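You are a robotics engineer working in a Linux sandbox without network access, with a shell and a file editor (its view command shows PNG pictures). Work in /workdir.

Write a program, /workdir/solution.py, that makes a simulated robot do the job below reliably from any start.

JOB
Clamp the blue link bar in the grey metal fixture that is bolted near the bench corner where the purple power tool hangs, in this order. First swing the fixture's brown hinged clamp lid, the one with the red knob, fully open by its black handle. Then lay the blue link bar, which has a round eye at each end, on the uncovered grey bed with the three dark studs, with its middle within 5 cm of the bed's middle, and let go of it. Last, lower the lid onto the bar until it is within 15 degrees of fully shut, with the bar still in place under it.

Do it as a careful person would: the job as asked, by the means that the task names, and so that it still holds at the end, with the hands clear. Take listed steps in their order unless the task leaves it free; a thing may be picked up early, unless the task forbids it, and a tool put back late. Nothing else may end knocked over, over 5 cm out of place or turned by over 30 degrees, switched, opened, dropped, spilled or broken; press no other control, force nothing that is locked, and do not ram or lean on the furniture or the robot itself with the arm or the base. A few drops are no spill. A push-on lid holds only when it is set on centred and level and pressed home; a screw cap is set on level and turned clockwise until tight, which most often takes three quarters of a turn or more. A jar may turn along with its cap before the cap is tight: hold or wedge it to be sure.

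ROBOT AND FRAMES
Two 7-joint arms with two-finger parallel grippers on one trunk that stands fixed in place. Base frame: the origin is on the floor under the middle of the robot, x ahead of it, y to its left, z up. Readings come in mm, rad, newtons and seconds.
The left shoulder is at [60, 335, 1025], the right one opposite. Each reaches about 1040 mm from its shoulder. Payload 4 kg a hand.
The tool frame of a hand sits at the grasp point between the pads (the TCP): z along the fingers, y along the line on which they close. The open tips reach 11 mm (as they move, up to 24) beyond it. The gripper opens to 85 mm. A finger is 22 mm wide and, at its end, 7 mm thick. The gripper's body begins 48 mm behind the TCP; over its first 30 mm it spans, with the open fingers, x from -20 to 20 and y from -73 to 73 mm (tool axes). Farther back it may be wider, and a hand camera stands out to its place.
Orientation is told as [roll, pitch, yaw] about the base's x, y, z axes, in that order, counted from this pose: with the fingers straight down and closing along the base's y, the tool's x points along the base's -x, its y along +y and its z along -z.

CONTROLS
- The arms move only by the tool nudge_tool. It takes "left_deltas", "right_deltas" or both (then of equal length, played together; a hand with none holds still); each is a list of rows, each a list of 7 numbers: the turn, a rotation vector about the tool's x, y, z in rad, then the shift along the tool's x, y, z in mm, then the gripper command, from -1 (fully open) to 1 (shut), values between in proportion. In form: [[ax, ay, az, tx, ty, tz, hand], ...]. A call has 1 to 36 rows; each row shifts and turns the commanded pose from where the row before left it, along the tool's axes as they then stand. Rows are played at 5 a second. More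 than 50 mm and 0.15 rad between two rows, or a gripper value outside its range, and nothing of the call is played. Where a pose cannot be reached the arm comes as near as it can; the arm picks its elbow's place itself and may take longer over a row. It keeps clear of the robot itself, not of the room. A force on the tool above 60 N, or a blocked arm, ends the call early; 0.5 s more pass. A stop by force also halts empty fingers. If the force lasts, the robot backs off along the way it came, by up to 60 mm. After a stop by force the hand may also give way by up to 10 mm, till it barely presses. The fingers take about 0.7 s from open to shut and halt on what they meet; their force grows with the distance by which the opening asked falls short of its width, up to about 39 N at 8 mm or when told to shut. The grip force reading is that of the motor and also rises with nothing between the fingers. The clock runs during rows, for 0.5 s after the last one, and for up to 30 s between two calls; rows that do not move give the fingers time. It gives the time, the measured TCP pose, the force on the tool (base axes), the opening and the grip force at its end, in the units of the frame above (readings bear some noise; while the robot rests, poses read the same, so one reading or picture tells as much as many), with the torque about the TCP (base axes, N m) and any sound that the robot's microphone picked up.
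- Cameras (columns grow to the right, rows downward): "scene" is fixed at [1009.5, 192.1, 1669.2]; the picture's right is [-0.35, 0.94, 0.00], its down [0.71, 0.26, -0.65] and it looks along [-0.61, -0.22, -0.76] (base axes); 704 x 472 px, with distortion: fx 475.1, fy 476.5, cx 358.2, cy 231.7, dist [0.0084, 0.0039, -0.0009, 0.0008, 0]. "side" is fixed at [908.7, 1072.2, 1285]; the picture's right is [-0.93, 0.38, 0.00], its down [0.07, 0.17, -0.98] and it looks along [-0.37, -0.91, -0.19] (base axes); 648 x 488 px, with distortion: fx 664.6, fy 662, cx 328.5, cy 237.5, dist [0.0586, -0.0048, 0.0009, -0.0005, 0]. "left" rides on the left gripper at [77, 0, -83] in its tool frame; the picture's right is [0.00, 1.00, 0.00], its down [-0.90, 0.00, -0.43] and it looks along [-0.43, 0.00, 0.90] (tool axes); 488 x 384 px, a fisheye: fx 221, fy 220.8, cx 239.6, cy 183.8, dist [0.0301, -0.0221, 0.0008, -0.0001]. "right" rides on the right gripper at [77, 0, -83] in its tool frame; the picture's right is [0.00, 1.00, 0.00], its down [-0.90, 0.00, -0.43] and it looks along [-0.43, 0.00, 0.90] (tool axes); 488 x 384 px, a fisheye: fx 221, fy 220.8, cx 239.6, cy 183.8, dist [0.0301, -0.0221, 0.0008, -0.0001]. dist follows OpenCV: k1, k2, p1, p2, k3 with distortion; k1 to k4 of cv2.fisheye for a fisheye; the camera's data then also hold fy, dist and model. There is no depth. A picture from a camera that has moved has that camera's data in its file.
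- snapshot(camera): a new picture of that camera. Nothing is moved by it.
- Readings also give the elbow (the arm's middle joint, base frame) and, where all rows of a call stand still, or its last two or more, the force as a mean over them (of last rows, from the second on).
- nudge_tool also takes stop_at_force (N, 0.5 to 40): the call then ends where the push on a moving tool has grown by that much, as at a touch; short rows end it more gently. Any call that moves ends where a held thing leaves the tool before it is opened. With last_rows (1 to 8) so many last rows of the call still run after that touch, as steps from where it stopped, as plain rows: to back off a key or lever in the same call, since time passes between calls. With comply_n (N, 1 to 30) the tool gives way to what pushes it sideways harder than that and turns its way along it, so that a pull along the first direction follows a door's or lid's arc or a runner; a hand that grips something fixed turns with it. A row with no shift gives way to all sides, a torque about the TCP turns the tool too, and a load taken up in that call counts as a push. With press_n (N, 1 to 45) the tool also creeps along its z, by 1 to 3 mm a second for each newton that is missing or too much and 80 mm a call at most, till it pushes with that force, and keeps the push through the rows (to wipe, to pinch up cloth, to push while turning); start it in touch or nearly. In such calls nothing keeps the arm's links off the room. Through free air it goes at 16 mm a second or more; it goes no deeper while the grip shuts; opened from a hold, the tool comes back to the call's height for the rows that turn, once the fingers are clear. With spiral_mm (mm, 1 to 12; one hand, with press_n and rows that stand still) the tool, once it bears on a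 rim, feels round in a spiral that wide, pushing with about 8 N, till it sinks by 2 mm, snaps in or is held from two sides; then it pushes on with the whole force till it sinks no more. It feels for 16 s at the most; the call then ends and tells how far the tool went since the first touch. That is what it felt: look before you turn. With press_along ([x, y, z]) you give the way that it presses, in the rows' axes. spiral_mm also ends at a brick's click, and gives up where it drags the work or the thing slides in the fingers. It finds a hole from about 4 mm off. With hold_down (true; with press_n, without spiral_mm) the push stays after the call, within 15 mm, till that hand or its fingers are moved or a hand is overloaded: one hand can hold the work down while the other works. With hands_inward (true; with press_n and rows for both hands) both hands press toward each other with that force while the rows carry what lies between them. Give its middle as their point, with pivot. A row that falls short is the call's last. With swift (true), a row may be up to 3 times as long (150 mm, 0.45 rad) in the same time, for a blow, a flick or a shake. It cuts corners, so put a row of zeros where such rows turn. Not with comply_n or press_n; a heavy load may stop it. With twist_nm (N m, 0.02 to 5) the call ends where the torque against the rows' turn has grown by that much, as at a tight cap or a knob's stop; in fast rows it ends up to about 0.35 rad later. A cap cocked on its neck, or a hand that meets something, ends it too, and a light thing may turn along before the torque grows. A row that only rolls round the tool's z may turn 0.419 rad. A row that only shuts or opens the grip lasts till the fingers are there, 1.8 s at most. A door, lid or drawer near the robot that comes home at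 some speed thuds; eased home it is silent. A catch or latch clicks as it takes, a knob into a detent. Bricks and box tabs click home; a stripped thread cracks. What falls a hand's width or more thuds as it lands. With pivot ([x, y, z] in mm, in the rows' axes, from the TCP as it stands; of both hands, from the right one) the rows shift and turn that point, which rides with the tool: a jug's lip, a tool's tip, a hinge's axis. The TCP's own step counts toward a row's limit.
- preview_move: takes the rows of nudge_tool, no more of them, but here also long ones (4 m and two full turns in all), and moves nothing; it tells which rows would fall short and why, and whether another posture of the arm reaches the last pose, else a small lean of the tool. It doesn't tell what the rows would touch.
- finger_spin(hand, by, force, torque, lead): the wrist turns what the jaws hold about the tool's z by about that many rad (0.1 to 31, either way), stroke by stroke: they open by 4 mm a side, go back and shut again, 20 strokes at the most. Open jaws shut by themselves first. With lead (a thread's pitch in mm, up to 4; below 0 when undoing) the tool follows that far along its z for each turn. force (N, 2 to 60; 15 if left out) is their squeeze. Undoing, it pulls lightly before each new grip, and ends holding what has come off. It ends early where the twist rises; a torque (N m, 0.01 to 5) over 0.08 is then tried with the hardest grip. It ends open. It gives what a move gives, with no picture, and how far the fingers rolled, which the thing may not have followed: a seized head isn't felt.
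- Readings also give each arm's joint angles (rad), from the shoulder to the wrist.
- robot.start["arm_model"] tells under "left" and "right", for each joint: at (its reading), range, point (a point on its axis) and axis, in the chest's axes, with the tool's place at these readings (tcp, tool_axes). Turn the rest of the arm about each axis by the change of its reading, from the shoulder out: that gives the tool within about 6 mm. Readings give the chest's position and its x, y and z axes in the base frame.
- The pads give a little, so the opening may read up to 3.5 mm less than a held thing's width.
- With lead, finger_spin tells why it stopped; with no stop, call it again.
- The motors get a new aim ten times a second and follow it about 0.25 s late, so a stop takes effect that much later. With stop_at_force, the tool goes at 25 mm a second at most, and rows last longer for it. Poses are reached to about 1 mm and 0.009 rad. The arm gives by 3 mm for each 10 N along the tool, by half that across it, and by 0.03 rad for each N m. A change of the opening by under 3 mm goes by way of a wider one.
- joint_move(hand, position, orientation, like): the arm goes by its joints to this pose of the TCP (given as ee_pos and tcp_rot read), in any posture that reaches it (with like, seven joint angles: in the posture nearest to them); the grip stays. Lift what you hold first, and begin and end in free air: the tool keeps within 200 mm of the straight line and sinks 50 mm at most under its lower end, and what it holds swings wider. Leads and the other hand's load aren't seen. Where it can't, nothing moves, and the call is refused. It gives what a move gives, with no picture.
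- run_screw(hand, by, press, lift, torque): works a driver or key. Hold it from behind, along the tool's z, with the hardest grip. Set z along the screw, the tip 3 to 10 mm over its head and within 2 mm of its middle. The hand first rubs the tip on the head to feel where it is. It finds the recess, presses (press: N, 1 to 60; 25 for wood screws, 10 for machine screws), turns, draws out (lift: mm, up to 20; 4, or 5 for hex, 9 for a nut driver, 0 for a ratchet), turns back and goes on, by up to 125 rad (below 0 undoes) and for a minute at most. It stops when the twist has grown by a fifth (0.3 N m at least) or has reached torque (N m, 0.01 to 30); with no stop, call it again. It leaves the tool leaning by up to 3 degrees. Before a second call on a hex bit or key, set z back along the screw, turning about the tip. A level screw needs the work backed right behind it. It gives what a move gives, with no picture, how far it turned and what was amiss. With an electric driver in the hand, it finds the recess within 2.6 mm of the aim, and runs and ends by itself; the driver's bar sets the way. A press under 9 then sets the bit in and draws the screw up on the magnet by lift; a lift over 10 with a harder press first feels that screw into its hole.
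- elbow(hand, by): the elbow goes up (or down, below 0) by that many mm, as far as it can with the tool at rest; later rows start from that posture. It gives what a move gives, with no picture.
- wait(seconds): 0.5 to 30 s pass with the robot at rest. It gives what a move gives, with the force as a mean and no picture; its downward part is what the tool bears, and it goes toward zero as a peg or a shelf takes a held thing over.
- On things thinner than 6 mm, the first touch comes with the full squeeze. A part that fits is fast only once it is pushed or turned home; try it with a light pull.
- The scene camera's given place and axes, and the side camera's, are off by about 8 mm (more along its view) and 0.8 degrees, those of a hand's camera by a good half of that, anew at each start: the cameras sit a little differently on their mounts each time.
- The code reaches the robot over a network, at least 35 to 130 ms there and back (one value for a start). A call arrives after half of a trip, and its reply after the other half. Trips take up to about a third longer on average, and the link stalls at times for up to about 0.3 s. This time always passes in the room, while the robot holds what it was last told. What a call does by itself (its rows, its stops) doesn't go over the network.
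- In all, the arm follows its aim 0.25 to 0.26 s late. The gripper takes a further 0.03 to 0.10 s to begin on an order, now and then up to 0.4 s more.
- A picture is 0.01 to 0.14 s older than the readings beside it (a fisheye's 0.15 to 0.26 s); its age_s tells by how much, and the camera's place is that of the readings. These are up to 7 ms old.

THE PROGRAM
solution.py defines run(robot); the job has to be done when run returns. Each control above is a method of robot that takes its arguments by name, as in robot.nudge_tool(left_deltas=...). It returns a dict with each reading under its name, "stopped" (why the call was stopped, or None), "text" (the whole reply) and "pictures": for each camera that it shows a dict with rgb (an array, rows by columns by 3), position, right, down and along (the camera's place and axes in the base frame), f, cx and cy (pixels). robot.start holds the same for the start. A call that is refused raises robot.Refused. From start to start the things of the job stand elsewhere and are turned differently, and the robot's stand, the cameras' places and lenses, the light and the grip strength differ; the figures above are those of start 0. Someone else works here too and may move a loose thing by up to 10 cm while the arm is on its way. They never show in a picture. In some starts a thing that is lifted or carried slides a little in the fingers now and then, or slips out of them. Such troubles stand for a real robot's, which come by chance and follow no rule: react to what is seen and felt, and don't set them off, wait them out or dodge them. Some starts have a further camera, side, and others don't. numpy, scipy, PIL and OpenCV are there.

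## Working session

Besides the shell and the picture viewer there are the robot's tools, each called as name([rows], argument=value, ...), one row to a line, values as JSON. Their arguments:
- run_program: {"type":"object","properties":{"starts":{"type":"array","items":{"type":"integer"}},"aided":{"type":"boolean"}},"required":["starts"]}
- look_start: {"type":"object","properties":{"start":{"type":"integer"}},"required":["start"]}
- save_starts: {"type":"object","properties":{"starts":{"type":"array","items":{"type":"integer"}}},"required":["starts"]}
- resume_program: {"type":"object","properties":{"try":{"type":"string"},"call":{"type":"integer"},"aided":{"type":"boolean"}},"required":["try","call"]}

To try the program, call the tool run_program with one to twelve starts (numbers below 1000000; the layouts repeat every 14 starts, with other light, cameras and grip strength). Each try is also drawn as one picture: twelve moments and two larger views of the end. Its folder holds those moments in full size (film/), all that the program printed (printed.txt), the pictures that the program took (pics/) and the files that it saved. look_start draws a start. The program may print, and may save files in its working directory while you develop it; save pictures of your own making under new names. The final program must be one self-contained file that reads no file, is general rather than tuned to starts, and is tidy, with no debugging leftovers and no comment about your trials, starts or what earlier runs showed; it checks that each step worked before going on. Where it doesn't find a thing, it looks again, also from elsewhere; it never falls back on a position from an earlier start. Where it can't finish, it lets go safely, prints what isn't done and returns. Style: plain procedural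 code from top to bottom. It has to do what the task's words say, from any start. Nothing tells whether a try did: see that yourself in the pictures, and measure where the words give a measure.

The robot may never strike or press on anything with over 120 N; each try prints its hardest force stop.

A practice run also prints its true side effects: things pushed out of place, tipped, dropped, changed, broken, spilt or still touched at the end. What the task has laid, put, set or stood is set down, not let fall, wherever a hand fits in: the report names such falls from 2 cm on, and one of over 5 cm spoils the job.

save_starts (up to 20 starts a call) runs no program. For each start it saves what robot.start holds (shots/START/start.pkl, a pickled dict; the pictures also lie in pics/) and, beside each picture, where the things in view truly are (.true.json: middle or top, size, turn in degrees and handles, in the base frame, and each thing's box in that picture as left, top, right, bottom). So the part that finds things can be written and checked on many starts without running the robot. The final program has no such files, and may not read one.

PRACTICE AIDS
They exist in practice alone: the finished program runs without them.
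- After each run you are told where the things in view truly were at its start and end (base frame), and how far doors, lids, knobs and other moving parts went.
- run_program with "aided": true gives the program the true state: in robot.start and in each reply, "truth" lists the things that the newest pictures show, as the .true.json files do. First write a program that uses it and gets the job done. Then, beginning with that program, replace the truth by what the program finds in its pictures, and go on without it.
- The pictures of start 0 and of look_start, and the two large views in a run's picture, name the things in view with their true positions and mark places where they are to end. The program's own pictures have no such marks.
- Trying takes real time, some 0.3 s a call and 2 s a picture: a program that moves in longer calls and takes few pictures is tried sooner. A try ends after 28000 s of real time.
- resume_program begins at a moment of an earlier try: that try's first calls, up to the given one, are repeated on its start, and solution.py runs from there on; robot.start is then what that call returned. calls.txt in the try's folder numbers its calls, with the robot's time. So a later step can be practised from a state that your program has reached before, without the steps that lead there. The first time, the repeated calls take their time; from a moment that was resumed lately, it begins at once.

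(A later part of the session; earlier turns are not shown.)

```bash
cd /workdir; ls; ls w; cat w/mk.sh; cat w/p_head.py w/p_arm.py
```

```text
pics
runs
shots
solution.py
start0
w
cam.py
crops.py
dbg.py
e1.py
e2.py
e3.py
e4.py
ed.py
hook.py
ld.py
lib.py
m2.py
mk.sh
mont.py
mounts.pkl
o.png
o1.png
odd.py
p_arm.py
p_bar.py
p_find.py
p_head.py
p_lid.py
p_plan.py
p_see.py
sum.sh
t1.py
t10.py
t11.py
t12.py
t13.py
t14.py
t15.py
t2.py
t3.py
t4.py
t5.py
t6.py
t7.py
t8.py
t9.py
cd /workdir
cat w/p_head.py w/p_arm.py w/p_plan.py w/p_see.py w/p_find.py w/p_lid.py w/p_bar.py > solution.py
[ "$1" = final ] || cat w/dbg.py >> solution.py
python3 -c "import solution" && rm -rf __pycache__
from itertools import combinations, product

import cv2
import numpy as np
from scipy.ndimage import map_coordinates
from scipy.optimize import least_squares, minimize
from scipy.spatial.transform import Rotation

X, Y, Z = np.eye(3)
DOWN = np.diag([-1.0, 1.0, -1.0])

now = {}      # newest readings
aim = {}      # pose last commanded to each hand
grip = {}     # gripper command last given to each hand
arm = {}      # shoulder, link lengths and wrist sense of each arm
mount = {}    # measured error of each hand camera's mount


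class Unfinished(Exception):
    """The job cannot be carried on."""


# ---------------------------------------------------------------- geometry

def first(item):
    return item[0]


def unit(a):
    return np.asarray(a, float) / np.linalg.norm(a)


def turn(axis, degrees):
    return Rotation.from_rotvec(unit(axis) * np.radians(degrees)).as_matrix()


def wrap(degrees):
    return (degrees + 180.0) % 360.0 - 180.0


def angle_about(axis, a, b):
    """Signed angle from a to b, seen along axis."""
    a, b = a - axis * (a @ axis), b - axis * (b @ axis)
    return np.degrees(np.arctan2(axis @ np.cross(a, b), a @ b))


def rigid(position, axes):
    pose = np.eye(4)
    pose[:3, :3], pose[:3, 3] = axes, position
    return pose


def place(pose, points):
    return np.asarray(points, float) @ pose[:3, :3].T + pose[:3, 3]


def shifted(pose, by):
    return rigid(pose[:3, 3] + by, pose[:3, :3])


def axes_of(yaw, tilt=np.zeros(3)):
    """Tool axes: straight down, leaned by a rotation vector, then turned about the vertical."""
    return turn(Z, yaw) @ Rotation.from_rotvec(tilt).as_matrix() @ DOWN


def yaw_and_tilt(axes):
    """The inverse of axes_of."""
    x, y, z, w = Rotation.from_matrix(axes @ DOWN).as_quat()
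    yaw = np.degrees(2 * np.arctan2(z, w))
    return yaw, Rotation.from_matrix(turn(Z, -yaw) @ axes @ DOWN).as_rotvec()


# ---------------------------------------------------------------- arms

def read_arms(start):
    chest = rigid(start["chest position"], np.array(start["chest axes"]).T)
    for hand, model in start["arm_model"].items():
        shoulder, elbow, wrist = place(chest, [model["point"][i] for i in (1, 3, 5)])
        arm[hand] = {"shoulder": shoulder,
                     "upper": np.linalg.norm(elbow - shoulder),
                     "fore": np.linalg.norm(wrist - elbow),
                     "hand": np.linalg.norm(place(chest, model["tcp"]) - wrist),
                     "sense": np.sign(np.dot(model["axis"][6], model["tool_axes"][2]))}
        aim[hand] = tool(hand)
        grip[hand] = -1.0


def tool(hand):
    axes = Rotation.from_euler("xyz", now[hand + "_tcp_rot"]).as_matrix() @ DOWN
    return rigid(now[hand + "_ee_pos"], axes)


def force(hand):
    return np.array(now[hand + "_contact_force"])


def posture(hand, pose):
    """Wrist, elbow and spare reach of the arm, with its elbow up."""
    a = arm[hand]
    wrist = pose[:3, 3] - a["hand"] * pose[:3, 2]
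    span = np.linalg.norm(wrist - a["shoulder"])
    out = (wrist - a["shoulder"]) / span
    along = min((span ** 2 + a["upper"] ** 2 - a["fore"] ** 2) / (2 * span), a["upper"])
    elbow = a["shoulder"] + along * out + np.sqrt(a["upper"] ** 2 - along ** 2) * unit(Z - out * out[2])
    return wrist, elbow, a["upper"] + a["fore"] - span


def spin_of(hand, pose):
    """Turn of the last joint away from the middle of its range."""
    wrist, elbow, _ = posture(hand, pose)
    return angle_about(pose[:3, 2], wrist - elbow, pose[:3, 0])


def in_reach(hand, pose, spare=8.0):
    wrist, elbow, left_over = posture(hand, pose)
    return left_over >= spare and unit(wrist - elbow) @ pose[:3, 2] > np.cos(np.radians(110))


def lean_to_reach(hand, pose, about=None):
    """The pose, leaned away from the shoulder about a point just as far as the reach needs."""
    about = pose[:3, 3] if about is None else about
    axis = np.cross(about - arm[hand]["shoulder"], Z)
    for degrees in np.arange(0.0, 70.0, 0.5):
        leaned = rigid(about, turn(axis, degrees)) @ shifted(pose, -about)
        if in_reach(hand, leaned):
            return leaned
    return pose


def play(robot, hand, path, **options):
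    """Run the tool through poses; false if it was stopped or fell short."""
    rows = []
    for pose in path:
        step = np.linalg.inv(aim[hand]) @ pose
        rotation = Rotation.from_matrix(step[:3, :3]).as_rotvec()
        parts = int(max(np.linalg.norm(rotation) / 0.14, np.linalg.norm(step[:3, 3]) / 45)) + 1
        for k in range(parts):
            shift = Rotation.from_rotvec(-rotation * k / parts).apply(step[:3, 3] / parts)
            rows.append([float(x) for x in (*rotation / parts, *shift, grip[hand])])
        aim[hand] = pose
    for k in range(0, len(rows), 36):
        now.update(robot.nudge_tool(**{hand + "_deltas": rows[k:k + 36]}, **options))
        if now["stopped"] or "out of reach" in now["text"]:
            aim[hand] = tool(hand)
            return False
    return True


def line(hand, goal, mm):
    """Poses on the straight way to goal; the wrist spins the way that its range allows."""
    start = aim[hand]
    yaw, tilt = yaw_and_tilt(start[:3, :3])
    goal_yaw, goal_tilt = yaw_and_tilt(goal[:3, :3])
    swing = wrap(goal_yaw - yaw)
    spin = spin_of(hand, goal) - arm[hand]["sense"] * np.degrees(now[hand + "_joint angles"][6])
    if abs(swing + spin) > 180:
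        swing -= 360 * np.sign(swing + spin)
    way = goal[:3, 3] - start[:3, 3]
    turning = np.hypot(swing, np.degrees(np.linalg.norm(goal_tilt - tilt)))
    count = int(max(np.linalg.norm(way) / mm, turning / min(7.0, 0.3 * mm))) + 1
    return [rigid(start[:3, 3] + k * way, axes_of(yaw + k * swing, tilt + k * (goal_tilt - tilt)))
            for k in np.arange(1, count + 1) / count]


def travel(robot, hand, goal, mm=30.0):
    """Move through free air, leaning where the reach needs it; false if the goal was missed."""
    goal = lean_to_reach(hand, goal)
    for _ in range(3):
        aim[hand] = tool(hand)
        play(robot, hand, [lean_to_reach(hand, pose) for pose in line(hand, goal, mm)])
        miss = np.linalg.inv(goal) @ tool(hand)
        if np.linalg.norm(miss[:3, 3]) < 6 and Rotation.from_matrix(miss[:3, :3]).magnitude() < 0.04:
            return True
        if now["stopped"]:
            break
    return False


def feel(robot, hand, goal, newtons, mm=3.0):
    """Move slowly to goal; true if the tool was stopped twice at one place on the way."""
    stop = np.full(3, np.inf)
    for _ in range(6):
        play(robot, hand, line(hand, goal, mm), stop_at_force=newtons)
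        if not now["stopped"]:
            return False
        if np.linalg.norm(tool(hand)[:3, 3] - stop) < 1.5:
            break
        stop = tool(hand)[:3, 3]
    return True


def set_fingers(robot, hand, width):
    grip[hand] = float(np.clip(1 - width / 42.5, -1, 1))
    play(robot, hand, [aim[hand]])
    play(robot, hand, [aim[hand]] * 2)
    return now[hand + "_width"]
```

```bash
cd /workdir; cat w/p_plan.py w/p_see.py
```

```text
# ---------------------------------------------------------------- planning

CAMERA = np.array([77.0, 0.0, -83.0])
BENCH = rigid([0, 0, -42], np.eye(3))
SLOPE = rigid([0, 0, 0], turn(Y, -20))
BED = SLOPE @ rigid([0, 0, -7.5], np.eye(3))
OPEN = 95.0
SOLID_BLOCKS = [[(49, 0, -100), (215, 155, -8)], [(180, 0, -20), (215, 200, 25)], [(120, 160, 10), (205, 197, 60)],
                [(-22, -3, -45), (49, 147, 0)], [(-22, -3, 0), (22, 147, 22)]]
LID_BLOCKS = [[(0, -12, -3), (190, 135, 50)], [(0, 120, -3), (60, 147, 15)]]
FEET_BLOCKS = [[(50, 150, -42), (200, 192, -28)]]


def lid_turn(degrees):
    return rigid([0, 0, 0], turn(-Y, degrees))


def tip_length(width):
    """How far the finger tips stand beyond the TCP at an opening."""
    return 24 - 13 * (width / 85) ** 2.7


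def view_pose(hand, target, distance, spin, lean=np.eye(3)):
    """Tool pose from which the hand camera sees target clear of the fingers."""
    axes = lean @ axes_of(angle_about(Z, -X, target - arm[hand]["shoulder"]) + spin)
    sight = turn(Y, -12) @ Z
    return lean_to_reach(hand, rigid(target - axes @ (CAMERA + distance * sight), axes), target)


def clearance(hand, pose, width, fixture):
    """Least room between the hand or forearm and the open fixture or the bench."""
    side = width / 2
    balls = np.array([(0, sign * (side + y), z, radius) for sign in (-1, 1)
                      for y, z, radius in ((3, 14, 9), (7, -10, 13), (14, -35, 17), (14, -65, 22))]
                     + [(0, 0, -72, 27), (0, 0, -115, 44), (77, 0, -92, 27), (0, 0, -170, 60), (0, 0, -240, 50)])
    wrist, elbow, _ = posture(hand, pose)
    centres = np.vstack([place(pose, balls[:, :3]), np.linspace(wrist, elbow, 5)])
    radii = np.append(balls[:, 3], [58] * 5)
    above_bench = place(np.linalg.inv(fixture @ BENCH), centres)[:, 2] - radii
    room = above_bench[radii > 15].min()
    for frame, blocks in ((SLOPE, SOLID_BLOCKS), (lid_turn(OPEN) @ SLOPE, LID_BLOCKS), (np.eye(4), FEET_BLOCKS)):
        local = place(np.linalg.inv(fixture @ frame), centres)
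        for low, high in blocks:
            gaps = np.linalg.norm(local - np.clip(local, low, high), axis=1) - radii
            room = min(room, gaps.min())
    return room


def bar_grasp(along, flip, pitch, roll=0.0, skew=0.0):
    """Tool pose in the bar's frame with the finger tips just above the bar's underside, and the opening."""
    width = 38 + 0.8 * abs(skew)
    axes = turn(Z, skew) @ turn(X, roll) @ turn(Y, pitch) @ axes_of(flip)
    height = 2.5 + 11 * abs(axes[2, 0]) + (width / 2 + 7) * abs(axes[2, 1])
    return rigid([along, 0, height] - tip_length(width) * axes[:, 2], axes), width


def choose_grasp(bar, fixture):
    """The most upright grasp of the bar's shaft that is in reach and clear of the fixture."""
    choices = [(abs(along - 10) / 15 + abs(pitch) / 10 + abs(roll) / 2 + abs(skew) / 7
                + 3 * (abs(pitch) > 15 or roll != 0), along, pitch, roll, skew)
               for along in (10, 0, -10, -25) for pitch in range(-55, 56, 5)
               for roll in (0, -4, 4, -8, 8, -12, 12) for skew in (0, -10, 10, -20, 20, -30, 30, -40, 40)
               if along + 28 * np.tan(np.radians(pitch)) < 24]
    for _, along, pitch, roll, skew in sorted(choices):
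        found = []
        for flip in (0, 180):
            grasp, width = bar_grasp(along, flip, pitch, roll, skew)
            pose = bar @ grasp
            if (in_reach("left", shifted(pose, 15 * bar[:3, 2])) and abs(spin_of("left", pose)) < 140
                    and clearance("left", pose, width, fixture) > 1):
                found.append((abs(spin_of("left", pose)), flip, pose, width))
        if found:
            _, flip, pose, width = min(found, key=lambda item: item[0])
            return pose, width, bar_grasp(along, flip, pitch)[0], abs(pitch) <= 15
    return None


# ---------------------------------------------------------------- pictures

def prepared(picture, camera):
    """The picture with its camera's pose and white-balanced layers: red, brown, blue and dark."""
    rgb = cv2.GaussianBlur(picture["rgb"].astype(np.float32), (0, 0), 0.6)
    usable = rgb[(rgb.min(axis=2) > 25) & (rgb.max(axis=2) < 245)]
    gain = np.median(usable.mean(axis=1, keepdims=True) / usable, axis=0) if len(usable) else np.ones(3)
    red, green, blue = np.log(np.minimum(rgb * gain, 245 * gain.min()) + 6).astype(np.float32).transpose(2, 0, 1)
    axes = np.column_stack([picture["right"], picture["down"], picture["along"]])
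    return dict(picture, camera=camera,
                pose=rigid(picture["position"], axes) @ mount.get(camera, np.eye(4)),
                red=np.clip((red - np.maximum(green, blue) - 0.4) / 0.4, 0, 1),
                brown=np.clip((red - blue) / 0.3, 0, 1),
                blue=np.clip((blue - red - 0.08) / 0.3, 0, 1),
                dark=-(red + green + blue) / 3)


def take(robot, camera):
    """A new picture, taken once the arms have settled."""
    now.update(robot.wait(seconds=0.8))
    return prepared(robot.snapshot(camera=camera)["pictures"][camera], camera)


def project(picture, points):
    x, y, z = np.moveaxis(place(np.linalg.inv(picture["pose"]), points), -1, 0)
    k = picture["dist"]
    if picture["model"] == "fisheye":
        radius = np.hypot(x, y) + 1e-9
        angle = np.arctan2(radius, z)
        scale = angle * np.polyval([*k[::-1], 1], angle ** 2) / radius
        x, y = x * scale, y * scale
    else:
        x, y = x / np.maximum(z, 1), y / np.maximum(z, 1)
        square = x * x + y * y
        scale = np.polyval([k[4], k[1], k[0], 1], square)
        x, y = (x * scale + 2 * k[2] * x * y + k[3] * (square + 2 * x * x),
                y * scale + 2 * k[3] * x * y + k[2] * (square + 2 * y * y))
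    return np.stack([picture["f"] * x + picture["cx"], picture["fy"] * y + picture["cy"]], axis=-1)


def sight(picture, pixel):
    """Direction from the camera through a pixel."""
    lens = np.array([[picture["f"], 0, picture["cx"]], [0, picture["fy"], picture["cy"]], [0, 0, 1.0]])
    undistort = cv2.fisheye.undistortPoints if picture["model"] == "fisheye" else cv2.undistortPoints
    x, y = undistort(np.array([[pixel]], float), lens, np.array(picture["dist"], float)).ravel()
    return picture["pose"][:3, :3] @ unit([x, y, 1])


def crossing(rays):
    """The point nearest to all rays, each (origin, direction), and its largest distance from them."""
    across = [(np.eye(3) - np.outer(way, way), origin) for origin, way in rays]
    point = np.linalg.lstsq(sum(m for m, _ in across), sum(m @ origin for m, origin in across), rcond=None)[0]
    return point, max(np.linalg.norm(m @ (point - origin)) for m, origin in across)


def sample(picture, layer, points):
    column, row = np.moveaxis(project(picture, points), -1, 0)
    return map_coordinates(picture[layer], [row, column], order=1, mode="nearest")


def square_grid(half, mm):
    steps = np.arange(-int(half / mm), int(half / mm) + 1) * mm
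    return np.stack([*np.meshgrid(steps, steps), np.zeros((len(steps),) * 2)], axis=-1)


def best_match(image, inside, outside):
    """Contrast and (row, column) of the place where image is highest inside a shape and lowest outside it."""
    kernel = (inside / inside.sum() - outside / outside.sum()).astype(np.float32)
    _, contrast, _, (column, row) = cv2.minMaxLoc(cv2.matchTemplate(image, kernel, cv2.TM_CCORR))
    return contrast, (row + len(kernel) // 2, column + len(kernel) // 2)


def find_spot(picture, layer, near, radius, within):
    """Contrast of the best round spot around the point near, and a point on the sight line through it."""
    ahead = unit(near - picture["pose"][:3, 3])
    right = unit(np.cross(picture["pose"][:3, 1], ahead))
    grid = place(rigid(near, np.column_stack([right, np.cross(ahead, right), ahead])),
                 square_grid(within + 1.35 * radius, 0.5))
    ring = np.linalg.norm(square_grid(1.35 * radius, 0.5), axis=-1) / radius
    contrast, cell = best_match(sample(picture, layer, grid), (ring > 0.4) & (ring < 1), (ring > 1) & (ring < 1.35))
    return contrast, grid[cell]
```

```bash
cd /workdir; cat w/p_find.py
```

```text
# ---------------------------------------------------------------- finding things

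KNOB = np.array([81.4, 99.2, 70.7])
HANDLE = np.array([53.3, 4.7, 113.8])
LID_MARKS = [(KNOB, "red", 11.0), (HANDLE, "dark", 14.5)]
STUDS = [(place(BED, stud), "dark", 12.5) for stud in ((92.3, 68.8, 0), (150.4, 27.4, 0), (160.1, 119.2, 0))]
HALF_THICKNESS = 7.0
LID_PLATE = place(SLOPE, [(e, v, 15) for e in range(55, 126, 10) for v in range(30, 81, 10)]
                  + [(e, v, 15) for e in range(120, 171, 10) for v in (32, 77, 120)])


def nudged(numbers):
    """A small move: three shifts in mm, then a rotation vector in degrees."""
    return rigid(numbers[:3], Rotation.from_rotvec(numbers[3:], degrees=True).as_matrix())


def knob_candidates(pictures):
    """Places where two cameras see a red spot of the knob's size, the likeliest first."""
    blobs = []
    for picture in pictures:
        _, _, stats, centres = cv2.connectedComponentsWithStats((picture["red"] > 0.5).astype(np.uint8))
        blobs += [(picture["pose"][:3, 3], sight(picture, centre), np.sqrt(area * 4 / np.pi) / picture["f"])
                  for area, centre in zip(stats[1:, cv2.CC_STAT_AREA], centres[1:]) if area >= 20]
    found = []
    for pair in combinations(blobs, 2):
        point, gap = crossing([blob[:2] for blob in pair])
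        if (gap < 20 and pair[0][1] @ pair[1][1] < 0.98 and np.linalg.norm(point - arm["right"]["shoulder"]) < 950
                and all(13 < size * (way @ (point - origin)) < 32 for origin, way, size in pair)):
            point, _ = crossing([(origin, way) for origin, way, _ in blobs
                                 if np.linalg.norm(np.cross(point - origin, way)) < 35])
            around = point + square_grid(50, 10) - 25 * Z
            found.append((sum(find_spot(p, "red", point, 11, 25)[0] * sample(p, "brown", around).mean()
                              for p in pictures), point))
    places = []
    for _, point in sorted(found, key=first, reverse=True):
        if all(np.linalg.norm(point - other) > 60 for other in places):
            places.append(point)
    return places


def fixture_around(picture, knob):
    """Rough pose of the fixture from a picture taken above its knob, or None if there is no lid and handle."""
    contrast, knob = find_spot(picture, "red", knob, 11, 45)
    found = []
    for yaw in range(0, 360, 5):
        fixture = rigid(knob - turn(Z, yaw) @ KNOB, turn(Z, yaw))
        handle = find_spot(picture, "dark", place(fixture, HANDLE), 14.5, 8)[0]
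        found.append((handle * sample(picture, "brown", place(fixture, LID_PLATE)).mean(), fixture))
    score, fixture = max(found, key=first)
    return fixture if contrast > 0.3 and score > 0.15 else None


def survey(pictures, fixture, marks):
    """Fit the fixture's pose and the mount of a hand camera to round marks; None if they are not there."""
    error = np.zeros(6)
    for within in (20, 6):
        seen = []
        for picture in pictures:
            picture = dict(picture, pose=picture["pose"] @ nudged(error))
            for point, layer, radius in marks:
                contrast, spot = find_spot(picture, layer, place(fixture, point), radius, within)
                if contrast > 0.2:
                    seen.append((picture["pose"] @ np.linalg.inv(nudged(error)), point,
                                 unit(place(np.linalg.inv(picture["pose"]), spot))))
        if len(seen) < 0.7 * len(pictures) * len(marks):
            return None
        result = least_squares(sight_errors, np.append(np.zeros(4), error), loss="cauchy", f_scale=1.5,
                               args=(fixture, seen))
        fixture, error = fixture @ rigid(result.x[:3], turn(Z, result.x[3])), result.x[4:]
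    misses = np.linalg.norm(result.fun[:-6].reshape(-1, 3), axis=1)
    if np.sum(misses < 4) < 0.7 * len(pictures) * len(marks):
        return None
    camera = pictures[0]["camera"]
    mount[camera] = mount.get(camera, np.eye(4)) @ nudged(error)
    return fixture


def sight_errors(numbers, fixture, seen):
    fixture, error = fixture @ rigid(numbers[:3], turn(Z, numbers[3])), nudged(numbers[4:])
    misses = [np.cross(place(np.linalg.inv(pose @ error) @ fixture, point), way) for pose, point, way in seen]
    return np.append(misses, numbers[4:] / [3, 3, 6, 0.5, 0.5, 0.5])


def bar_distance(points):
    """Signed distance from the bar's outline. Its frame: origin in its middle, x to the big eye, z to the bush."""
    x, y = points[..., 0], points[..., 1]
    shaft = np.maximum(np.abs(y) - 9.7 - 0.04 * x, np.abs(x) - 44)
    return np.minimum(shaft, np.minimum(np.hypot(x + 48.5, y) - 11, np.hypot(x - 43.5, y) - 16))


def match_bar(picture, plane, half):
    """Contrast and pose of the blue shape most like the bar that lies on a plane, within half of its origin."""
    grid = square_grid(half + 70, 2.0) + HALF_THICKNESS * Z
    image = sample(picture, "blue", place(plane, grid))
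    found = []
    for yaw in range(0, 360, 6):
        local = square_grid(70, 2.0) @ turn(Z, yaw)
        distance = bar_distance(local)
        solid = (distance < 0) & (np.hypot(local[..., 0] - 43.5, local[..., 1]) > 12)
        contrast, cell = best_match(image, solid, (distance > 2) & (distance < 10))
        found.append((contrast, plane @ rigid(grid[cell], turn(Z, yaw))))
    return max(found, key=first)


def bar_borders(camera):
    """Points along the borders of the bar's blue as seen from camera, with weights: plus inside, minus outside."""
    facing = unit(camera * [0, 1, 1])
    sheet = square_grid(72, 1.5)[26:-26] @ np.array([X, np.cross(facing, X), facing])
    ahead = (sheet - camera) / np.linalg.norm(sheet - camera, axis=-1, keepdims=True)
    points = sheet[:, :, None] + np.arange(-27, 27, 1.5)[:, None] * ahead[:, :, None]
    x, y, z = np.moveaxis(points, -1, 0)
    body = (bar_distance(points) < 0) & (np.abs(z) < HALF_THICKNESS)
    pale = ((np.hypot(x - 43.5, y) < 11.5) & (z > 0) & (z < 19)) | (body & (np.hypot(x + 48.5, y) < 7))
    nearest = np.argmax(body | pale, axis=2)[..., None]
    blue = np.take_along_axis(body & ~pale, nearest, axis=2)[..., 0].astype(np.float32)
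    weight = cv2.GaussianBlur(blue, (0, 0), 0.6) - cv2.GaussianBlur(blue, (0, 0), 2.5)
    used = np.abs(weight) > 0.04
    weight = weight[used]
    return sheet[used], weight / np.where(weight > 0, weight[weight > 0].sum(), -weight[weight < 0].sum())


def fit_bar(pictures, guess, give):
    """Contrast and pose of the bar near a guess; give tells how freely each number of nudged may change."""
    borders = [bar_borders(place(np.linalg.inv(guess), p["pose"][:3, 3])) for p in pictures]
    freedoms = np.diag(give)[np.nonzero(give)].astype(float)

    def cost(numbers):
        pose = guess @ nudged(numbers @ freedoms)
        return 0.005 * numbers @ numbers - np.mean([weight @ sample(p, "blue", place(pose, points))
                                                    for p, (points, weight) in zip(pictures, borders)])

    count = len(freedoms)
    result = minimize(cost, np.zeros(count), method="Nelder-Mead",
                      options={"initial_simplex": 0.6 * np.eye(count + 1, count, -1), "xatol": 0.05, "fatol": 0.002})
    return -result.fun, guess @ nudged(result.x @ freedoms)


def bar_in(pictures, fixture, near):
    """Pose of the bar as close pictures show it around the point near: flat, or else askew or rolled; or None."""
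    ends = [nudged([0, 0, 0, 0, 0, yaw]) for yaw in (0, 180)]
    flat = []
    for plane in (fixture @ BENCH, fixture @ BED):
        middle = place(np.linalg.inv(plane), near) * [1, 1, 0]
        _, rough = match_bar(pictures[0], plane @ rigid(middle, np.eye(3)), 90)
        flat += [fit_bar(pictures, rough @ end, [6, 6, 0, 0, 0, 6]) for end in ends]
    _, axis = max((fit_bar(pictures, bar @ nudged([0, 0, 0, 0, pitch, 0]), [8, 8, 15, 0, 15, 8])
                   for _, bar in flat for pitch in (-25, 0, 25)), key=first)
    askew = max((fit_bar(pictures, axis @ end @ nudged([0, 0, 0, roll, 0, 0]), [6, 6, 6, 0, 8, 8])
                 for end in ends for roll in range(0, 360, 30)), key=first)
    contrast, bar = max(flat + [(askew[0] - 0.06, askew[1])], key=first)
    return bar if contrast > 0.3 else None
```

```bash
cd /workdir; cat w/p_lid.py w/p_bar.py
```

```text
# ---------------------------------------------------------------- the lid, worked by the right hand

PARK = {"left": rigid([330, 330, 1200], axes_of(90)), "right": rigid([330, -330, 1200], axes_of(-90))}
LOOKOUTS = [(450, -100), (600, 50), (600, -300), (400, 150)]
HANDLE_GRASP = rigid([51.6, 3.5, 100], turn(Y, 43) @ DOWN)


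def must(done, trouble):
    if not done:
        raise Unfinished(trouble)


def rise(robot, hand, height):
    travel(robot, hand, shifted(tool(hand), max(0.0, height - tool(hand)[2, 3]) * Z))


def park(robot, hand):
    rise(robot, hand, PARK[hand][2, 3] - 30)
    must(travel(robot, hand, PARK[hand]), f"the {hand} hand could not be drawn back")


def look_at(robot, hand, fixture, target, distance, spin, roll, pitch):
    """A picture of a point of the fixture, with the hand leaned about the fixture's x and y."""
    lean = turn(fixture[:3, 0], roll) @ turn(fixture[:3, 1], pitch)
    travel(robot, hand, view_pose(hand, place(fixture, target), distance, spin, lean))
    return take(robot, hand)


def find_fixture(robot):
    """Pose of the fixture: origin on the hinge, y along it, x toward the bed, z up."""
    pictures = [prepared(picture, camera) for camera, picture in robot.start["pictures"].items()]
    for lookout in LOOKOUTS + [None]:
        for knob in knob_candidates(pictures)[:1]:
            travel(robot, "right", view_pose("right", knob + 25 * Z, 250, 90))
            above = take(robot, "right")
            rough = fixture_around(above, knob)
            if rough is not None:
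                views = [look_at(robot, "right", rough, [70, 60, 90], 220, *view)
                         for view in ((90, -25, 0), (0, -15, 10), (-90, 0, -20), (-90, -10, 20))]
                fixture = survey([above] + views, rough, LID_MARKS)
                if fixture is not None:
                    return fixture
        if lookout:
            travel(robot, "right", rigid([*lookout, 1250], PARK["right"][:3, :3]))
            pictures = [take(robot, "right"), take(robot, "scene")] + [p for p in pictures if p["camera"] != "scene"]
    raise Unfinished("the fixture was not found")


def lid_angle(robot, fixture, expected):
    """How far the lid stands open, going by its knob, and the picture that showed it."""
    for angle in (expected, 50, 0, OPEN):
        rise(robot, "right", fixture[2, 3] + 210)
        picture = look_at(robot, "right", fixture, place(lid_turn(angle), [70, 70, 70]),
                          220 + 0.7 * angle, 0.9 * angle, 0, 20 - 0.42 * angle)
        contrast, degrees = max((find_spot(picture, "red", place(fixture @ lid_turn(a), KNOB), 11, 1.5)[0], a)
                                for a in range(-5, 106))
        if contrast > 0.4:
            return degrees, picture
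    raise Unfinished("the lid's knob was not seen")


def swing_lid(robot, fixture, start, end):
    """Lead the held lid round its hinge toward end until it meets something; false if it met nothing."""
    handle = place(np.linalg.inv(fixture @ lid_turn(start)), tool("right")[:3, 3])
    grasp = np.linalg.inv(fixture @ lid_turn(start)) @ aim["right"]
    led, last_stop = start, np.inf
    for _ in range(25):
        near_end = abs(end - led) < 33
        step = np.clip(end - led, -9, 9) if near_end else 12 * np.sign(end - led)
        if abs(step) < 0.5 or now["right_width"] < 20:
            return False
        angles = np.linspace(led, led + step, 13 if near_end else 5)[1:]
        led += step
        if not play(robot, "right", [fixture @ lid_turn(a) @ grasp for a in angles],
                    stop_at_force=11 if near_end else 25):
            led = angle_about(-Y, handle, place(np.linalg.inv(fixture), tool("right")[:3, 3]))
            if abs(led - last_stop) < 1:
                return True
            last_stop, grasp = led, np.linalg.inv(fixture @ lid_turn(led)) @ aim["right"]
        # Give way to whatever pulls across the handle's arc.
        pull, outward = (fixture @ lid_turn(led))[:3, :3].T @ force("right"), unit(handle * [1, 0, 1])
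        grasp = shifted(grasp, 0.15 * (outward * (pull @ outward) + Y * pull[1]))
    return False


def move_lid(robot, fixture, start, end):
    """Take the handle, swing the lid toward end and let go; true if the lid came to a stop."""
    away = fixture[:3, :3] @ [-20, 0, 58]
    pose = fixture @ lid_turn(start) @ HANDLE_GRASP
    set_fingers(robot, "right", 60)
    rise(robot, "right", fixture[2, 3] + 200)
    above = shifted(pose, away + (fixture[2, 3] + 200 - pose[2, 3] - away[2]) * Z)
    reached = (travel(robot, "right", above) and travel(robot, "right", shifted(pose, away))
               and not feel(robot, "right", pose, 8, 5))
    stopped = reached and 24 < set_fingers(robot, "right", 0) < 36 and swing_lid(robot, fixture, start, end)
    set_fingers(robot, "right", 60)
    travel(robot, "right", shifted(tool("right"), away))
    return stopped


def open_lid(robot, fixture, angle):
    for _ in range(3):
        stopped = move_lid(robot, fixture, angle, OPEN + 17)
        angle, _ = lid_angle(robot, fixture, OPEN)
        if stopped and angle > OPEN - 6:
            return park(robot, "right")
    raise Unfinished("the lid did not open fully")


def lower_lid(robot, fixture, bar):
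    """Lower the lid; the angle at which it rests, and whether the bar shows under it where it was laid."""
    angle = OPEN
    for _ in range(3):
        stopped = move_lid(robot, fixture, angle, -15)
        angle, picture = lid_angle(robot, fixture, 0)
        if stopped:
            break
    grid = square_grid(64, 2.0)
    footprint = place(bar, grid[bar_distance(grid) < 3] + 10 * Z)
    for view in ((0, 0, 30), (0, -25, 0), (0, 30, 0)):
        if sample(picture, "blue", footprint).mean() > 0.04:
            break
        picture = look_at(robot, "right", fixture, [100, 75, 60], 250, *view)
    return angle, sample(picture, "blue", footprint).mean() > 0.04

# ---------------------------------------------------------------- the bar, moved by the left hand

BED_MIDDLE = np.array([116.0, 76.0, 0.0])
BY_THE_FIXTURE = np.array([45.0, 275.0, 0.0])


def reach_over(robot, goal, fixture, mm=30.0):
    """Take the left hand to goal, over the top of the fixture where the straight way is not clear."""
    rooms = [clearance("left", pose, now["left_width"], fixture) for pose in line("left", goal, 12)]
    if min(rooms) < min(15, rooms[0] - 1, rooms[-1] - 1):
        rise(robot, "left", fixture[2, 3] + 230)
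        travel(robot, "left", shifted(goal, max(0.0, fixture[2, 3] + 230 - goal[2, 3]) * Z))
    return travel(robot, "left", goal, mm)


def look_down(robot, fixture, target, distance, roll):
    """A picture of a point from the left hand, taken from as near as the fixture leaves room for."""
    for distance in range(distance, 500, 20):
        pose = view_pose("left", target, distance, 0, turn(fixture[:3, 0], roll))
        if clearance("left", pose, now["left_width"], fixture) > 25:
            break
    reach_over(robot, pose, fixture)
    return take(robot, "left")


def find_bed(robot, fixture):
    """The fixture's pose as the left hand sees it, going by the three uncovered studs."""
    travel(robot, "left", rigid(place(fixture, [0, 120, 270]), PARK["left"][:3, :3]))
    for farther in (0, 40):
        pictures = [look_at(robot, "left", fixture, place(BED, [125, 72, 0]), distance + farther, *view)
                    for distance, *view in ((230, -90, 20, -10), (190, 0, 0, -15),
                                            (230, 90, 20, -10), (230, 90, -25, -10))]
        seen = survey(pictures, fixture, STUDS)
        if seen is not None:
            return seen
    raise Unfinished("the bed with its three studs was not seen")


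def find_bar(robot, fixture):
    """Pose of the bar: looked for from where the hand is, from the scene camera, then from along the bench."""
    areas = [(fixture @ plane @ rigid(middle, np.eye(3)), half)
             for plane, middle, half in ((BENCH, [180, 390, 0], 250), (BED, BED_MIDDLE, 90), (BENCH, [70, -30, 0], 130))]
    for source in ("left", "scene", (60, 300), (80, 520), (110, 80), (280, 380), (80, -60)):
        if isinstance(source, str):
            picture = take(robot, source)
        else:
            picture = look_down(robot, fixture, place(fixture @ BENCH, [*source, 0]), 340, 0)
        contrast, rough = max((match_bar(picture, *area) for area in areas), key=lambda item: item[0])
        if contrast > 0.35:
            near = rough[:3, 3]
            bar = bar_in([look_down(robot, fixture, near, 230, roll) for roll in (-20, 5)], fixture, near)
            if bar is not None:
                return bar
    raise Unfinished("the bar was not found")


def still_there(robot, bar):
    contrast, seen = fit_bar([take(robot, "left")], bar, np.array([5, 5, 1, 0, 0, 5]))
    return contrast > 0.3 and np.linalg.norm(place(seen, [[-50, 0, 0], [50, 0, 0]])
                                             - place(bar, [[-50, 0, 0], [50, 0, 0]]), axis=1).max() < 6


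def holding():
    return 12 < now["left_width"] < 30


def pick_bar(robot, fixture, bar, pose, width):
    """Close the fingers on the bar at pose; false if it has moved or the grip missed."""
    up = bar[:3, 2]
    set_fingers(robot, "left", width)
    if not (reach_over(robot, shifted(pose, 70 * up), fixture) and still_there(robot, bar)
            and travel(robot, "left", shifted(pose, 22 * up), 12) and still_there(robot, bar)):
        return False
    if feel(robot, "left", shifted(pose, -12 * up), 4):
        if (tool("left")[:3, 3] - pose[:3, 3]) @ up > 6:
            return False
        # The tips reach farther as they close.
        back = 2 - (pose[:3, 2] @ up) * (tip_length(20) - tip_length(width))
        play(robot, "left", [shifted(aim["left"], back * up)])
    if not still_there(robot, bar):
        return False
    set_fingers(robot, "left", 0)
    return holding()


def hold_on_bar(robot, expected):
    """The tool's pose in the frame of the held bar, as the hand camera shows it."""
    contrast, bar = fit_bar([take(robot, "left")], tool("left") @ np.linalg.inv(expected), np.array([8, 1, 3, 0, 5, 1]))
    return np.linalg.inv(bar) @ tool("left") if contrast > 0.3 else expected


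def carry(robot, hold, poses, mm=15.0):
    """Lead the held bar through poses; false if it is lost or meets something."""
    return all(travel(robot, "left", pose @ hold, mm) and holding() for pose in poses)


def let_go(robot, up):
    """Open the left hand; a thing that it holds is first lowered until it rests."""
    if holding():
        feel(robot, "left", shifted(tool("left"), -150 * up), 6)
    set_fingers(robot, "left", max(32.0, now["left_width"]))
    travel(robot, "left", shifted(tool("left"), 40 * up), 8)


def bring_bar(robot, fixture, bar, hold, upright):
    """Carry the held bar low over the bench and set it on the bed, or beside it for an upright grasp."""
    bench, bed = fixture @ BENCH, fixture @ BED
    over_bed = [bed @ rigid(point, turn(Z, 90)) for point in ([78, 125, 35], [122, 84, 25])]
    x, y, z = place(np.linalg.inv(bench), bar[:3, 3])
    up = bed[:3, 2]
    if y < 150:
        way = [shifted(bar, 30 * bar[:3, 2]), shifted(bar, max(30, 100 - z) * Z), over_bed[1]]
    else:
        lifted = shifted(bar, 25 * Z)
        way = [lifted, shifted(lifted, max(0, 250 - y) * bench[:3, 1])]
        if upright:
            way += [bench @ rigid(BY_THE_FIXTURE + 25 * Z, turn(Z, 90)),
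                    bench @ rigid([50, 260, 95], SLOPE[:3, :3] @ turn(Z, 90)), *over_bed]
        else:
            way += [bench @ rigid(BY_THE_FIXTURE + 25 * Z, turn(Z, 0 if hold[0, 2] > 0 else 180))]
            up = Z
    if carry(robot, hold, way):
        carry(robot, hold_on_bar(robot, hold), way[-1:], 8)
    let_go(robot, up)


def drag_bar(robot, fixture, bar):
    """Draw a bar that lies too near the fixture away from it under the closed finger tips."""
    choices = []
    for along, yaw, roll in product((0, -25, 20), range(0, 360, 30), (0, -15, -30)):
        axes = turn(fixture[:3, 0], roll) @ axes_of(yaw)
        pose = rigid(place(bar, [along, 0, 14]) - tip_length(0) * axes[:, 2], axes)
        if in_reach("left", shifted(pose, 50 * Z)) and abs(spin_of("left", pose)) < 140:
            room = min(clearance("left", shifted(pose, height * Z), 0, fixture) for height in (0, 25, 50))
            choices.append((min(room, 10) - abs(along) / 10 - abs(roll) / 5, room, pose))
    _, room, pose = max(choices, key=lambda item: item[0], default=(0, -1, None))
    must(room > 0, "the hand cannot get at the bar")
    set_fingers(robot, "left", 0)
    if reach_over(robot, shifted(pose, 30 * Z), fixture) and feel(robot, "left", shifted(pose, -12 * Z), 4):
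        play(robot, "left", line("left", shifted(tool("left"), 60 * fixture[:3, 1]), 4), press_n=7)
    rise(robot, "left", tool("left")[2, 3] + 50)
    set_fingers(robot, "left", 40)


def lay_bar(robot, fixture):
    """Get the bar to lie flat on the middle of the bed; its pose there."""
    for _ in range(12):
        bar = find_bar(robot, fixture)
        on_bed = np.linalg.inv(fixture @ BED) @ bar
        if np.linalg.norm(on_bed[:3, 3] - BED_MIDDLE) < 25 and on_bed[2, 3] < 7 and on_bed[2, 2] > 0.98:
            return bar
        grasp = choose_grasp(bar, fixture)
        if grasp is None:
            drag_bar(robot, fixture, bar)
            continue
        pose, width, hold, upright = grasp
        if pick_bar(robot, fixture, bar, pose, width):
            bring_bar(robot, fixture, bar, hold_on_bar(robot, hold), upright)
        else:
            set_fingers(robot, "left", width)
            travel(robot, "left", shifted(tool("left"), 40 * bar[:3, 2]), 12)
    raise Unfinished("the bar did not come to lie on the bed")


# ---------------------------------------------------------------- the job

def run(robot):
    now.update(robot.start)
    mount.clear()
    read_arms(robot.start)
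    steps = ["opening the lid", "laying the bar on the bed", "lowering the lid onto the bar"]
    done = 0
    try:
        park(robot, "left")
        rise(robot, "right", 1200)
        fixture, angle = find_fixture(robot), 0
        for _ in range(3):
            done = 0
            open_lid(robot, fixture, angle)
            done = 1
            bar = lay_bar(robot, find_bed(robot, fixture))
            park(robot, "left")
            done = 2
            angle, bar_in_place = lower_lid(robot, fixture, bar)
            if angle <= 12 and bar_in_place:
                park(robot, "right")
                print(f"Done: the lid rests on the bar, about {angle} degrees from fully shut.")
                return
        raise Unfinished("the lid did not come to rest on the bar")
    except (Unfinished, robot.Refused) as trouble:
        print(f"Not done: {', '.join(steps[done:])} ({trouble}).")
        let_go(robot, Z)
        set_fingers(robot, "right", 60)
        for hand in PARK:
            rise(robot, hand, PARK[hand][2, 3])
```

```bash
cd /workdir; cat w/dbg.py w/hook.py w/ld.py w/ed.py w/sum.sh w/t15.py w/odd.py; ls runs
```

```text
# ==== DEBUG WRAPPER
import pickle, builtins
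def log(*a):
    with open('log.txt','a') as f: builtins.print(*a,file=f)
_truth={}; _n=[0]
class _Proxy:
    def __init__(s,r): s.r=r; s.start=r.start; s.Refused=r.Refused; s.note(r.start)
    def note(s,r):
        for o in r.get('truth') or []: _truth[o['name']]=o
    def nudge_tool(s,**k):
        r=s.r.nudge_tool(**k); s.note(r); _n[0]+=1
        hand='left' if 'left_deltas' in k else 'right'; p=np.array(r[hand+'_ee_pos'])
        if 'F' in _truth: p=place(np.linalg.inv(_truth['F']),p)
        ex=[l[:110] for l in r['text'].split('\n') if not l.startswith(('left_','right_','chest','time')) and 'joints allow' not in l]
        log(f"  #{_n[0]} {hand[0]}{len(k[hand+'_deltas'])} t{r['time']} p{p.round(1).tolist()} F{r[hand+'_contact_force']} w{r[hand+'_width']} j{np.degrees(r[hand+'_joint angles'][6]):.0f}",k.get('stop_at_force',''),ex or '')
        return r
    def wait(s,**k):
        _n[0]+=1; return s.r.wait(**k)
    def snapshot(s,camera):
        r=s.r.snapshot(camera=camera); s.note(r); _n[0]+=1
        pickle.dump({'pic':r['pictures'][camera],'cam':camera,'truth':r.get('truth'),'mount':dict(mount),'tool':tool(camera) if camera in arm else None},open(f'p{_n[0]:03d}.pkl','wb'))
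        log(f'  #{_n[0]} snap',camera); return r
def _show(v):
    if isinstance(v,np.ndarray) and v.shape==(4,4):
        s=f"[{v[:3,3].round(1).tolist()} yaw{angle_about(Z,X,v[:3,0]):.1f} tilt{np.degrees(np.arccos(min(1,abs(v[2,2])))):.1f}]"
        if 'F' in _truth: s+=f"F{place(np.linalg.inv(_truth['F']),v[:3,3]).round().tolist()}"
        return s
    if isinstance(v,(tuple,list)): return '('+', '.join(_show(x) for x in v)+')'
    if isinstance(v,dict): return 'pic'
    if isinstance(v,np.ndarray): return str(v.round(1).tolist())
    if isinstance(v,(float,np.floating)): return f'{v:.2f}'
    return str(v)
def _wrap(name,extra=None):
    f=globals()[name]
    def g(*a,**k):
        v=f(*a,**k)
        if name=='find_fixture': _truth['F']=v
        log(name.upper(),_show(v),extra() if extra else ''); return v
    globals()[name]=g
def _t(n,*keys):
    return lambda: 'TRUE '+str([_truth.get(n,{}).get(k) for k in keys]) if n in _truth else ''
for _f in ('knob_candidates','fixture_around','choose_grasp','pick_bar','carry','swing_lid','lower_lid','hold_on_bar','still_there','drag_bar','match_bar','seated'):
    if _f in globals(): _wrap(_f)
_wrap('survey',lambda: str({k:(v[:3,3].round(1).tolist(),Rotation.from_matrix(v[:3,:3]).as_rotvec(degrees=True).round(2).tolist()) for k,v in mount.items()}))
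_wrap('find_fixture',_t('near fixture clamp','pivot'))
_wrap('lid_angle',_t('near fixture clamp','now'))
_wrap('bar_in',_t('link arm','centre','yaw','tilt'))
_run=run
def run(robot): _run(_Proxy(robot))

# ==== TEST HOOK: release the bar at chosen points, then let the program recover
_lay=lay_bar
def lay_bar(robot,fixture):
    bar=_lay(robot,fixture)
    bench,bed=fixture@BENCH,fixture@BED
    for sc in SCEN:
        try:
            pose,width,hold,up=choose_grasp(bar,fixture)
            if not pick_bar(robot,fixture,bar,pose,width): log('HOOK no pick'); bar=_lay(robot,fixture); continue
            hold=hold_on_bar(robot,hold)
            path=[bed@rigid([122,84,25],turn(Z,90)),bed@rigid([78,125,35],turn(Z,90)),bench@rigid([50,260,95],SLOPE[:3,:3]@turn(Z,90))]
            if np.isscalar(sc):
                k=int(sc); f=sc-k
                way=path[:k+1]+[shifted(path[k],f*(path[k+1][:3,3]-path[k][:3,3]))]
            else:
                way=path+[bench@rigid([45,270,sc[3]],turn(Z,sc[2])),bench@rigid([sc[0],sc[1],sc[3]],turn(Z,sc[2]))]
            ok=carry(robot,hold,way)
            set_fingers(robot,'left',40)
            robot.snapshot(camera='scene')
            t=_truth['link arm']
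            log('HOOK drop',sc,ok,place(np.linalg.inv(fixture),way[-1][:3,3]).round(),'->',place(np.linalg.inv(fixture),t['centre']).round(),t['yaw']+45,t['tilt'])
            travel(robot,'left',shifted(tool('left'),40*bed[:3,2]),8)
            bar=_lay(robot,fixture); log('HOOK recovered')
        except Unfinished as e:
            log('HOOK FAILED',e); raise
    return bar
import pickle,glob,os,time
exec(open('/workdir/w/p_head.py').read()); exec(open('/workdir/w/p_arm.py').read()); exec(open('/workdir/w/p_plan.py').read()); exec(open('/workdir/w/p_see.py').read())
if os.path.exists('/workdir/w/p_find.py'): exec(open('/workdir/w/p_find.py').read())
RUNS=['004_start0','005_start0','005_start3','006_start1','006_start5','006_start7','006_start10','006_start11','006_start12']
def LD(r,n):
    d=pickle.load(open(f'/workdir/runs/{r}/{n}.pkl','rb'))
    cam='right' if n[0] in 'afg' else 'scene' if n[0]=='s' else 'left'
    p=prepared(d['pic'],cam); p['truth']=d['truth']; p['tool']=d['tool']; p['now']=d['now']; return p
def th(t,name): return next((o for o in t or [] if o['name']==name),None)
def FF(r): return rigid(th(pickle.load(open(f'/workdir/runs/{r}/a1.pkl','rb'))['truth'],'near fixture clamp')['pivot'],turn(Z,-45))
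np.set_printoptions(precision=2,suppress=True,linewidth=170)
def LP(r,n,usemount=False):
    d=pickle.load(open(f'/workdir/runs/{r}/p{n:03d}.pkl','rb'))
    mount.clear()
    if usemount: mount.update(d['mount'])
    p=prepared(d['pic'],d['cam']); p['truth']=d['truth']; p['tool']=d['tool']; return p
def snaps(r): return [int(f[-7:-4]) for f in sorted(glob.glob(f'/workdir/runs/{r}/p[0-9]*.pkl'))]
def FP(r):
    for n in snaps(r):
        t=th(pickle.load(open(f'/workdir/runs/{r}/p{n:03d}.pkl','rb'))['truth'],'near fixture clamp')
        if t: return rigid(t['pivot'],turn(Z,-45))
def sub(f,a,b):
    f='/workdir/w/'+f; s=open(f).read(); assert s.count(a)==1,(f,a,s.count(a)); open(f,'w').write(s.replace(a,b))
for d in /workdir/runs/$1; do echo "== $d"; grep -E "^(HOOK|FIND_FIX|SURVEY|LID_A|BAR_IN|CARRY F|PICK_BAR F|STILL_THERE F|SWING_LID F|DRAG|CHOOSE_GRASP None|FIXTURE_AROUND None)|left the tool|blocked|out of reach" $d/log.txt | sed -E "s/\{.*//; s/\.0\b//g; s/, /,/g; s/F\[-?0,-?0,-?0\]//" | cut -c1-150; done
exec(open('/workdir/w/odd.py').read().split("if __name__")[0])
_fb=fit_bar
def fit_bar(*a):
    r=_fb(*a); rec.append((a[2][2]==0,r[0])); return r
for r in [os.path.basename(x) for a in sys.argv[1:] for x in sorted(glob.glob('runs/'+a))]:
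    F=FP(r)
    for S,t in cases(r):
        P=[LP(r,n,True) for n in S]; t0=time.time(); rec=[]
        Q=bar_in(P,F,np.array(t[0])+[5,-5,0])
        if Q is None: print(r,S,'None'); continue
        print(r[-7:],S,(Q[:3,3]-t[0]).round(),'yaw',round(wrap(angle_about(Z,X,Q[:3,0])-t[1])),'tilt',round(np.degrees(np.arccos(Q[2,2]))),t[2],'flat %.2f askew %.2f'%(max(c for f,c in rec if f),max(c for f,c in rec[-24:])),round(time.time()-t0,1))
exec(open('/workdir/w/ld.py').read())
import re,sys
def cases(r):
    L=open(f'/workdir/runs/{r}/log.txt').read().split('\n'); S=[]; out=[]
    for l in L:
        if 'snap left' in l: S.append(int(re.search(r'#(\d+)',l).group(1)))
        m=re.match(r'BAR_IN.*TRUE (.*)',l)
        if m: out.append((S[-NV:],eval(m.group(1))))
    return out
NV=2
if __name__=='__main__':
    r=sys.argv[1]; C=cases(r); ims=[]
    for k in map(int,sys.argv[2:]):
        S,t=C[k]; col=[]
        for n in S:
            p=LP(r,n,True); x,y=project(p,t[0]).astype(int)
            col.append(cv2.resize(cv2.getRectSubPix(p['rgb'],(150,150),(float(x),float(y)))[:,:,::-1],None,fx=2,fy=2,interpolation=cv2.INTER_CUBIC))
        ims.append(np.vstack(col))
    cv2.imwrite('w/o.png',np.hstack(ims))
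002_start0
003_start1
004_start0
005_start0
005_start3
006_start1
006_start10
006_start11
006_start12
006_start5
006_start7
007_start0
007_start12
007_start7
008_start102
008_start104
008_start106
008_start107
008_start111
008_start114
009_start106
```

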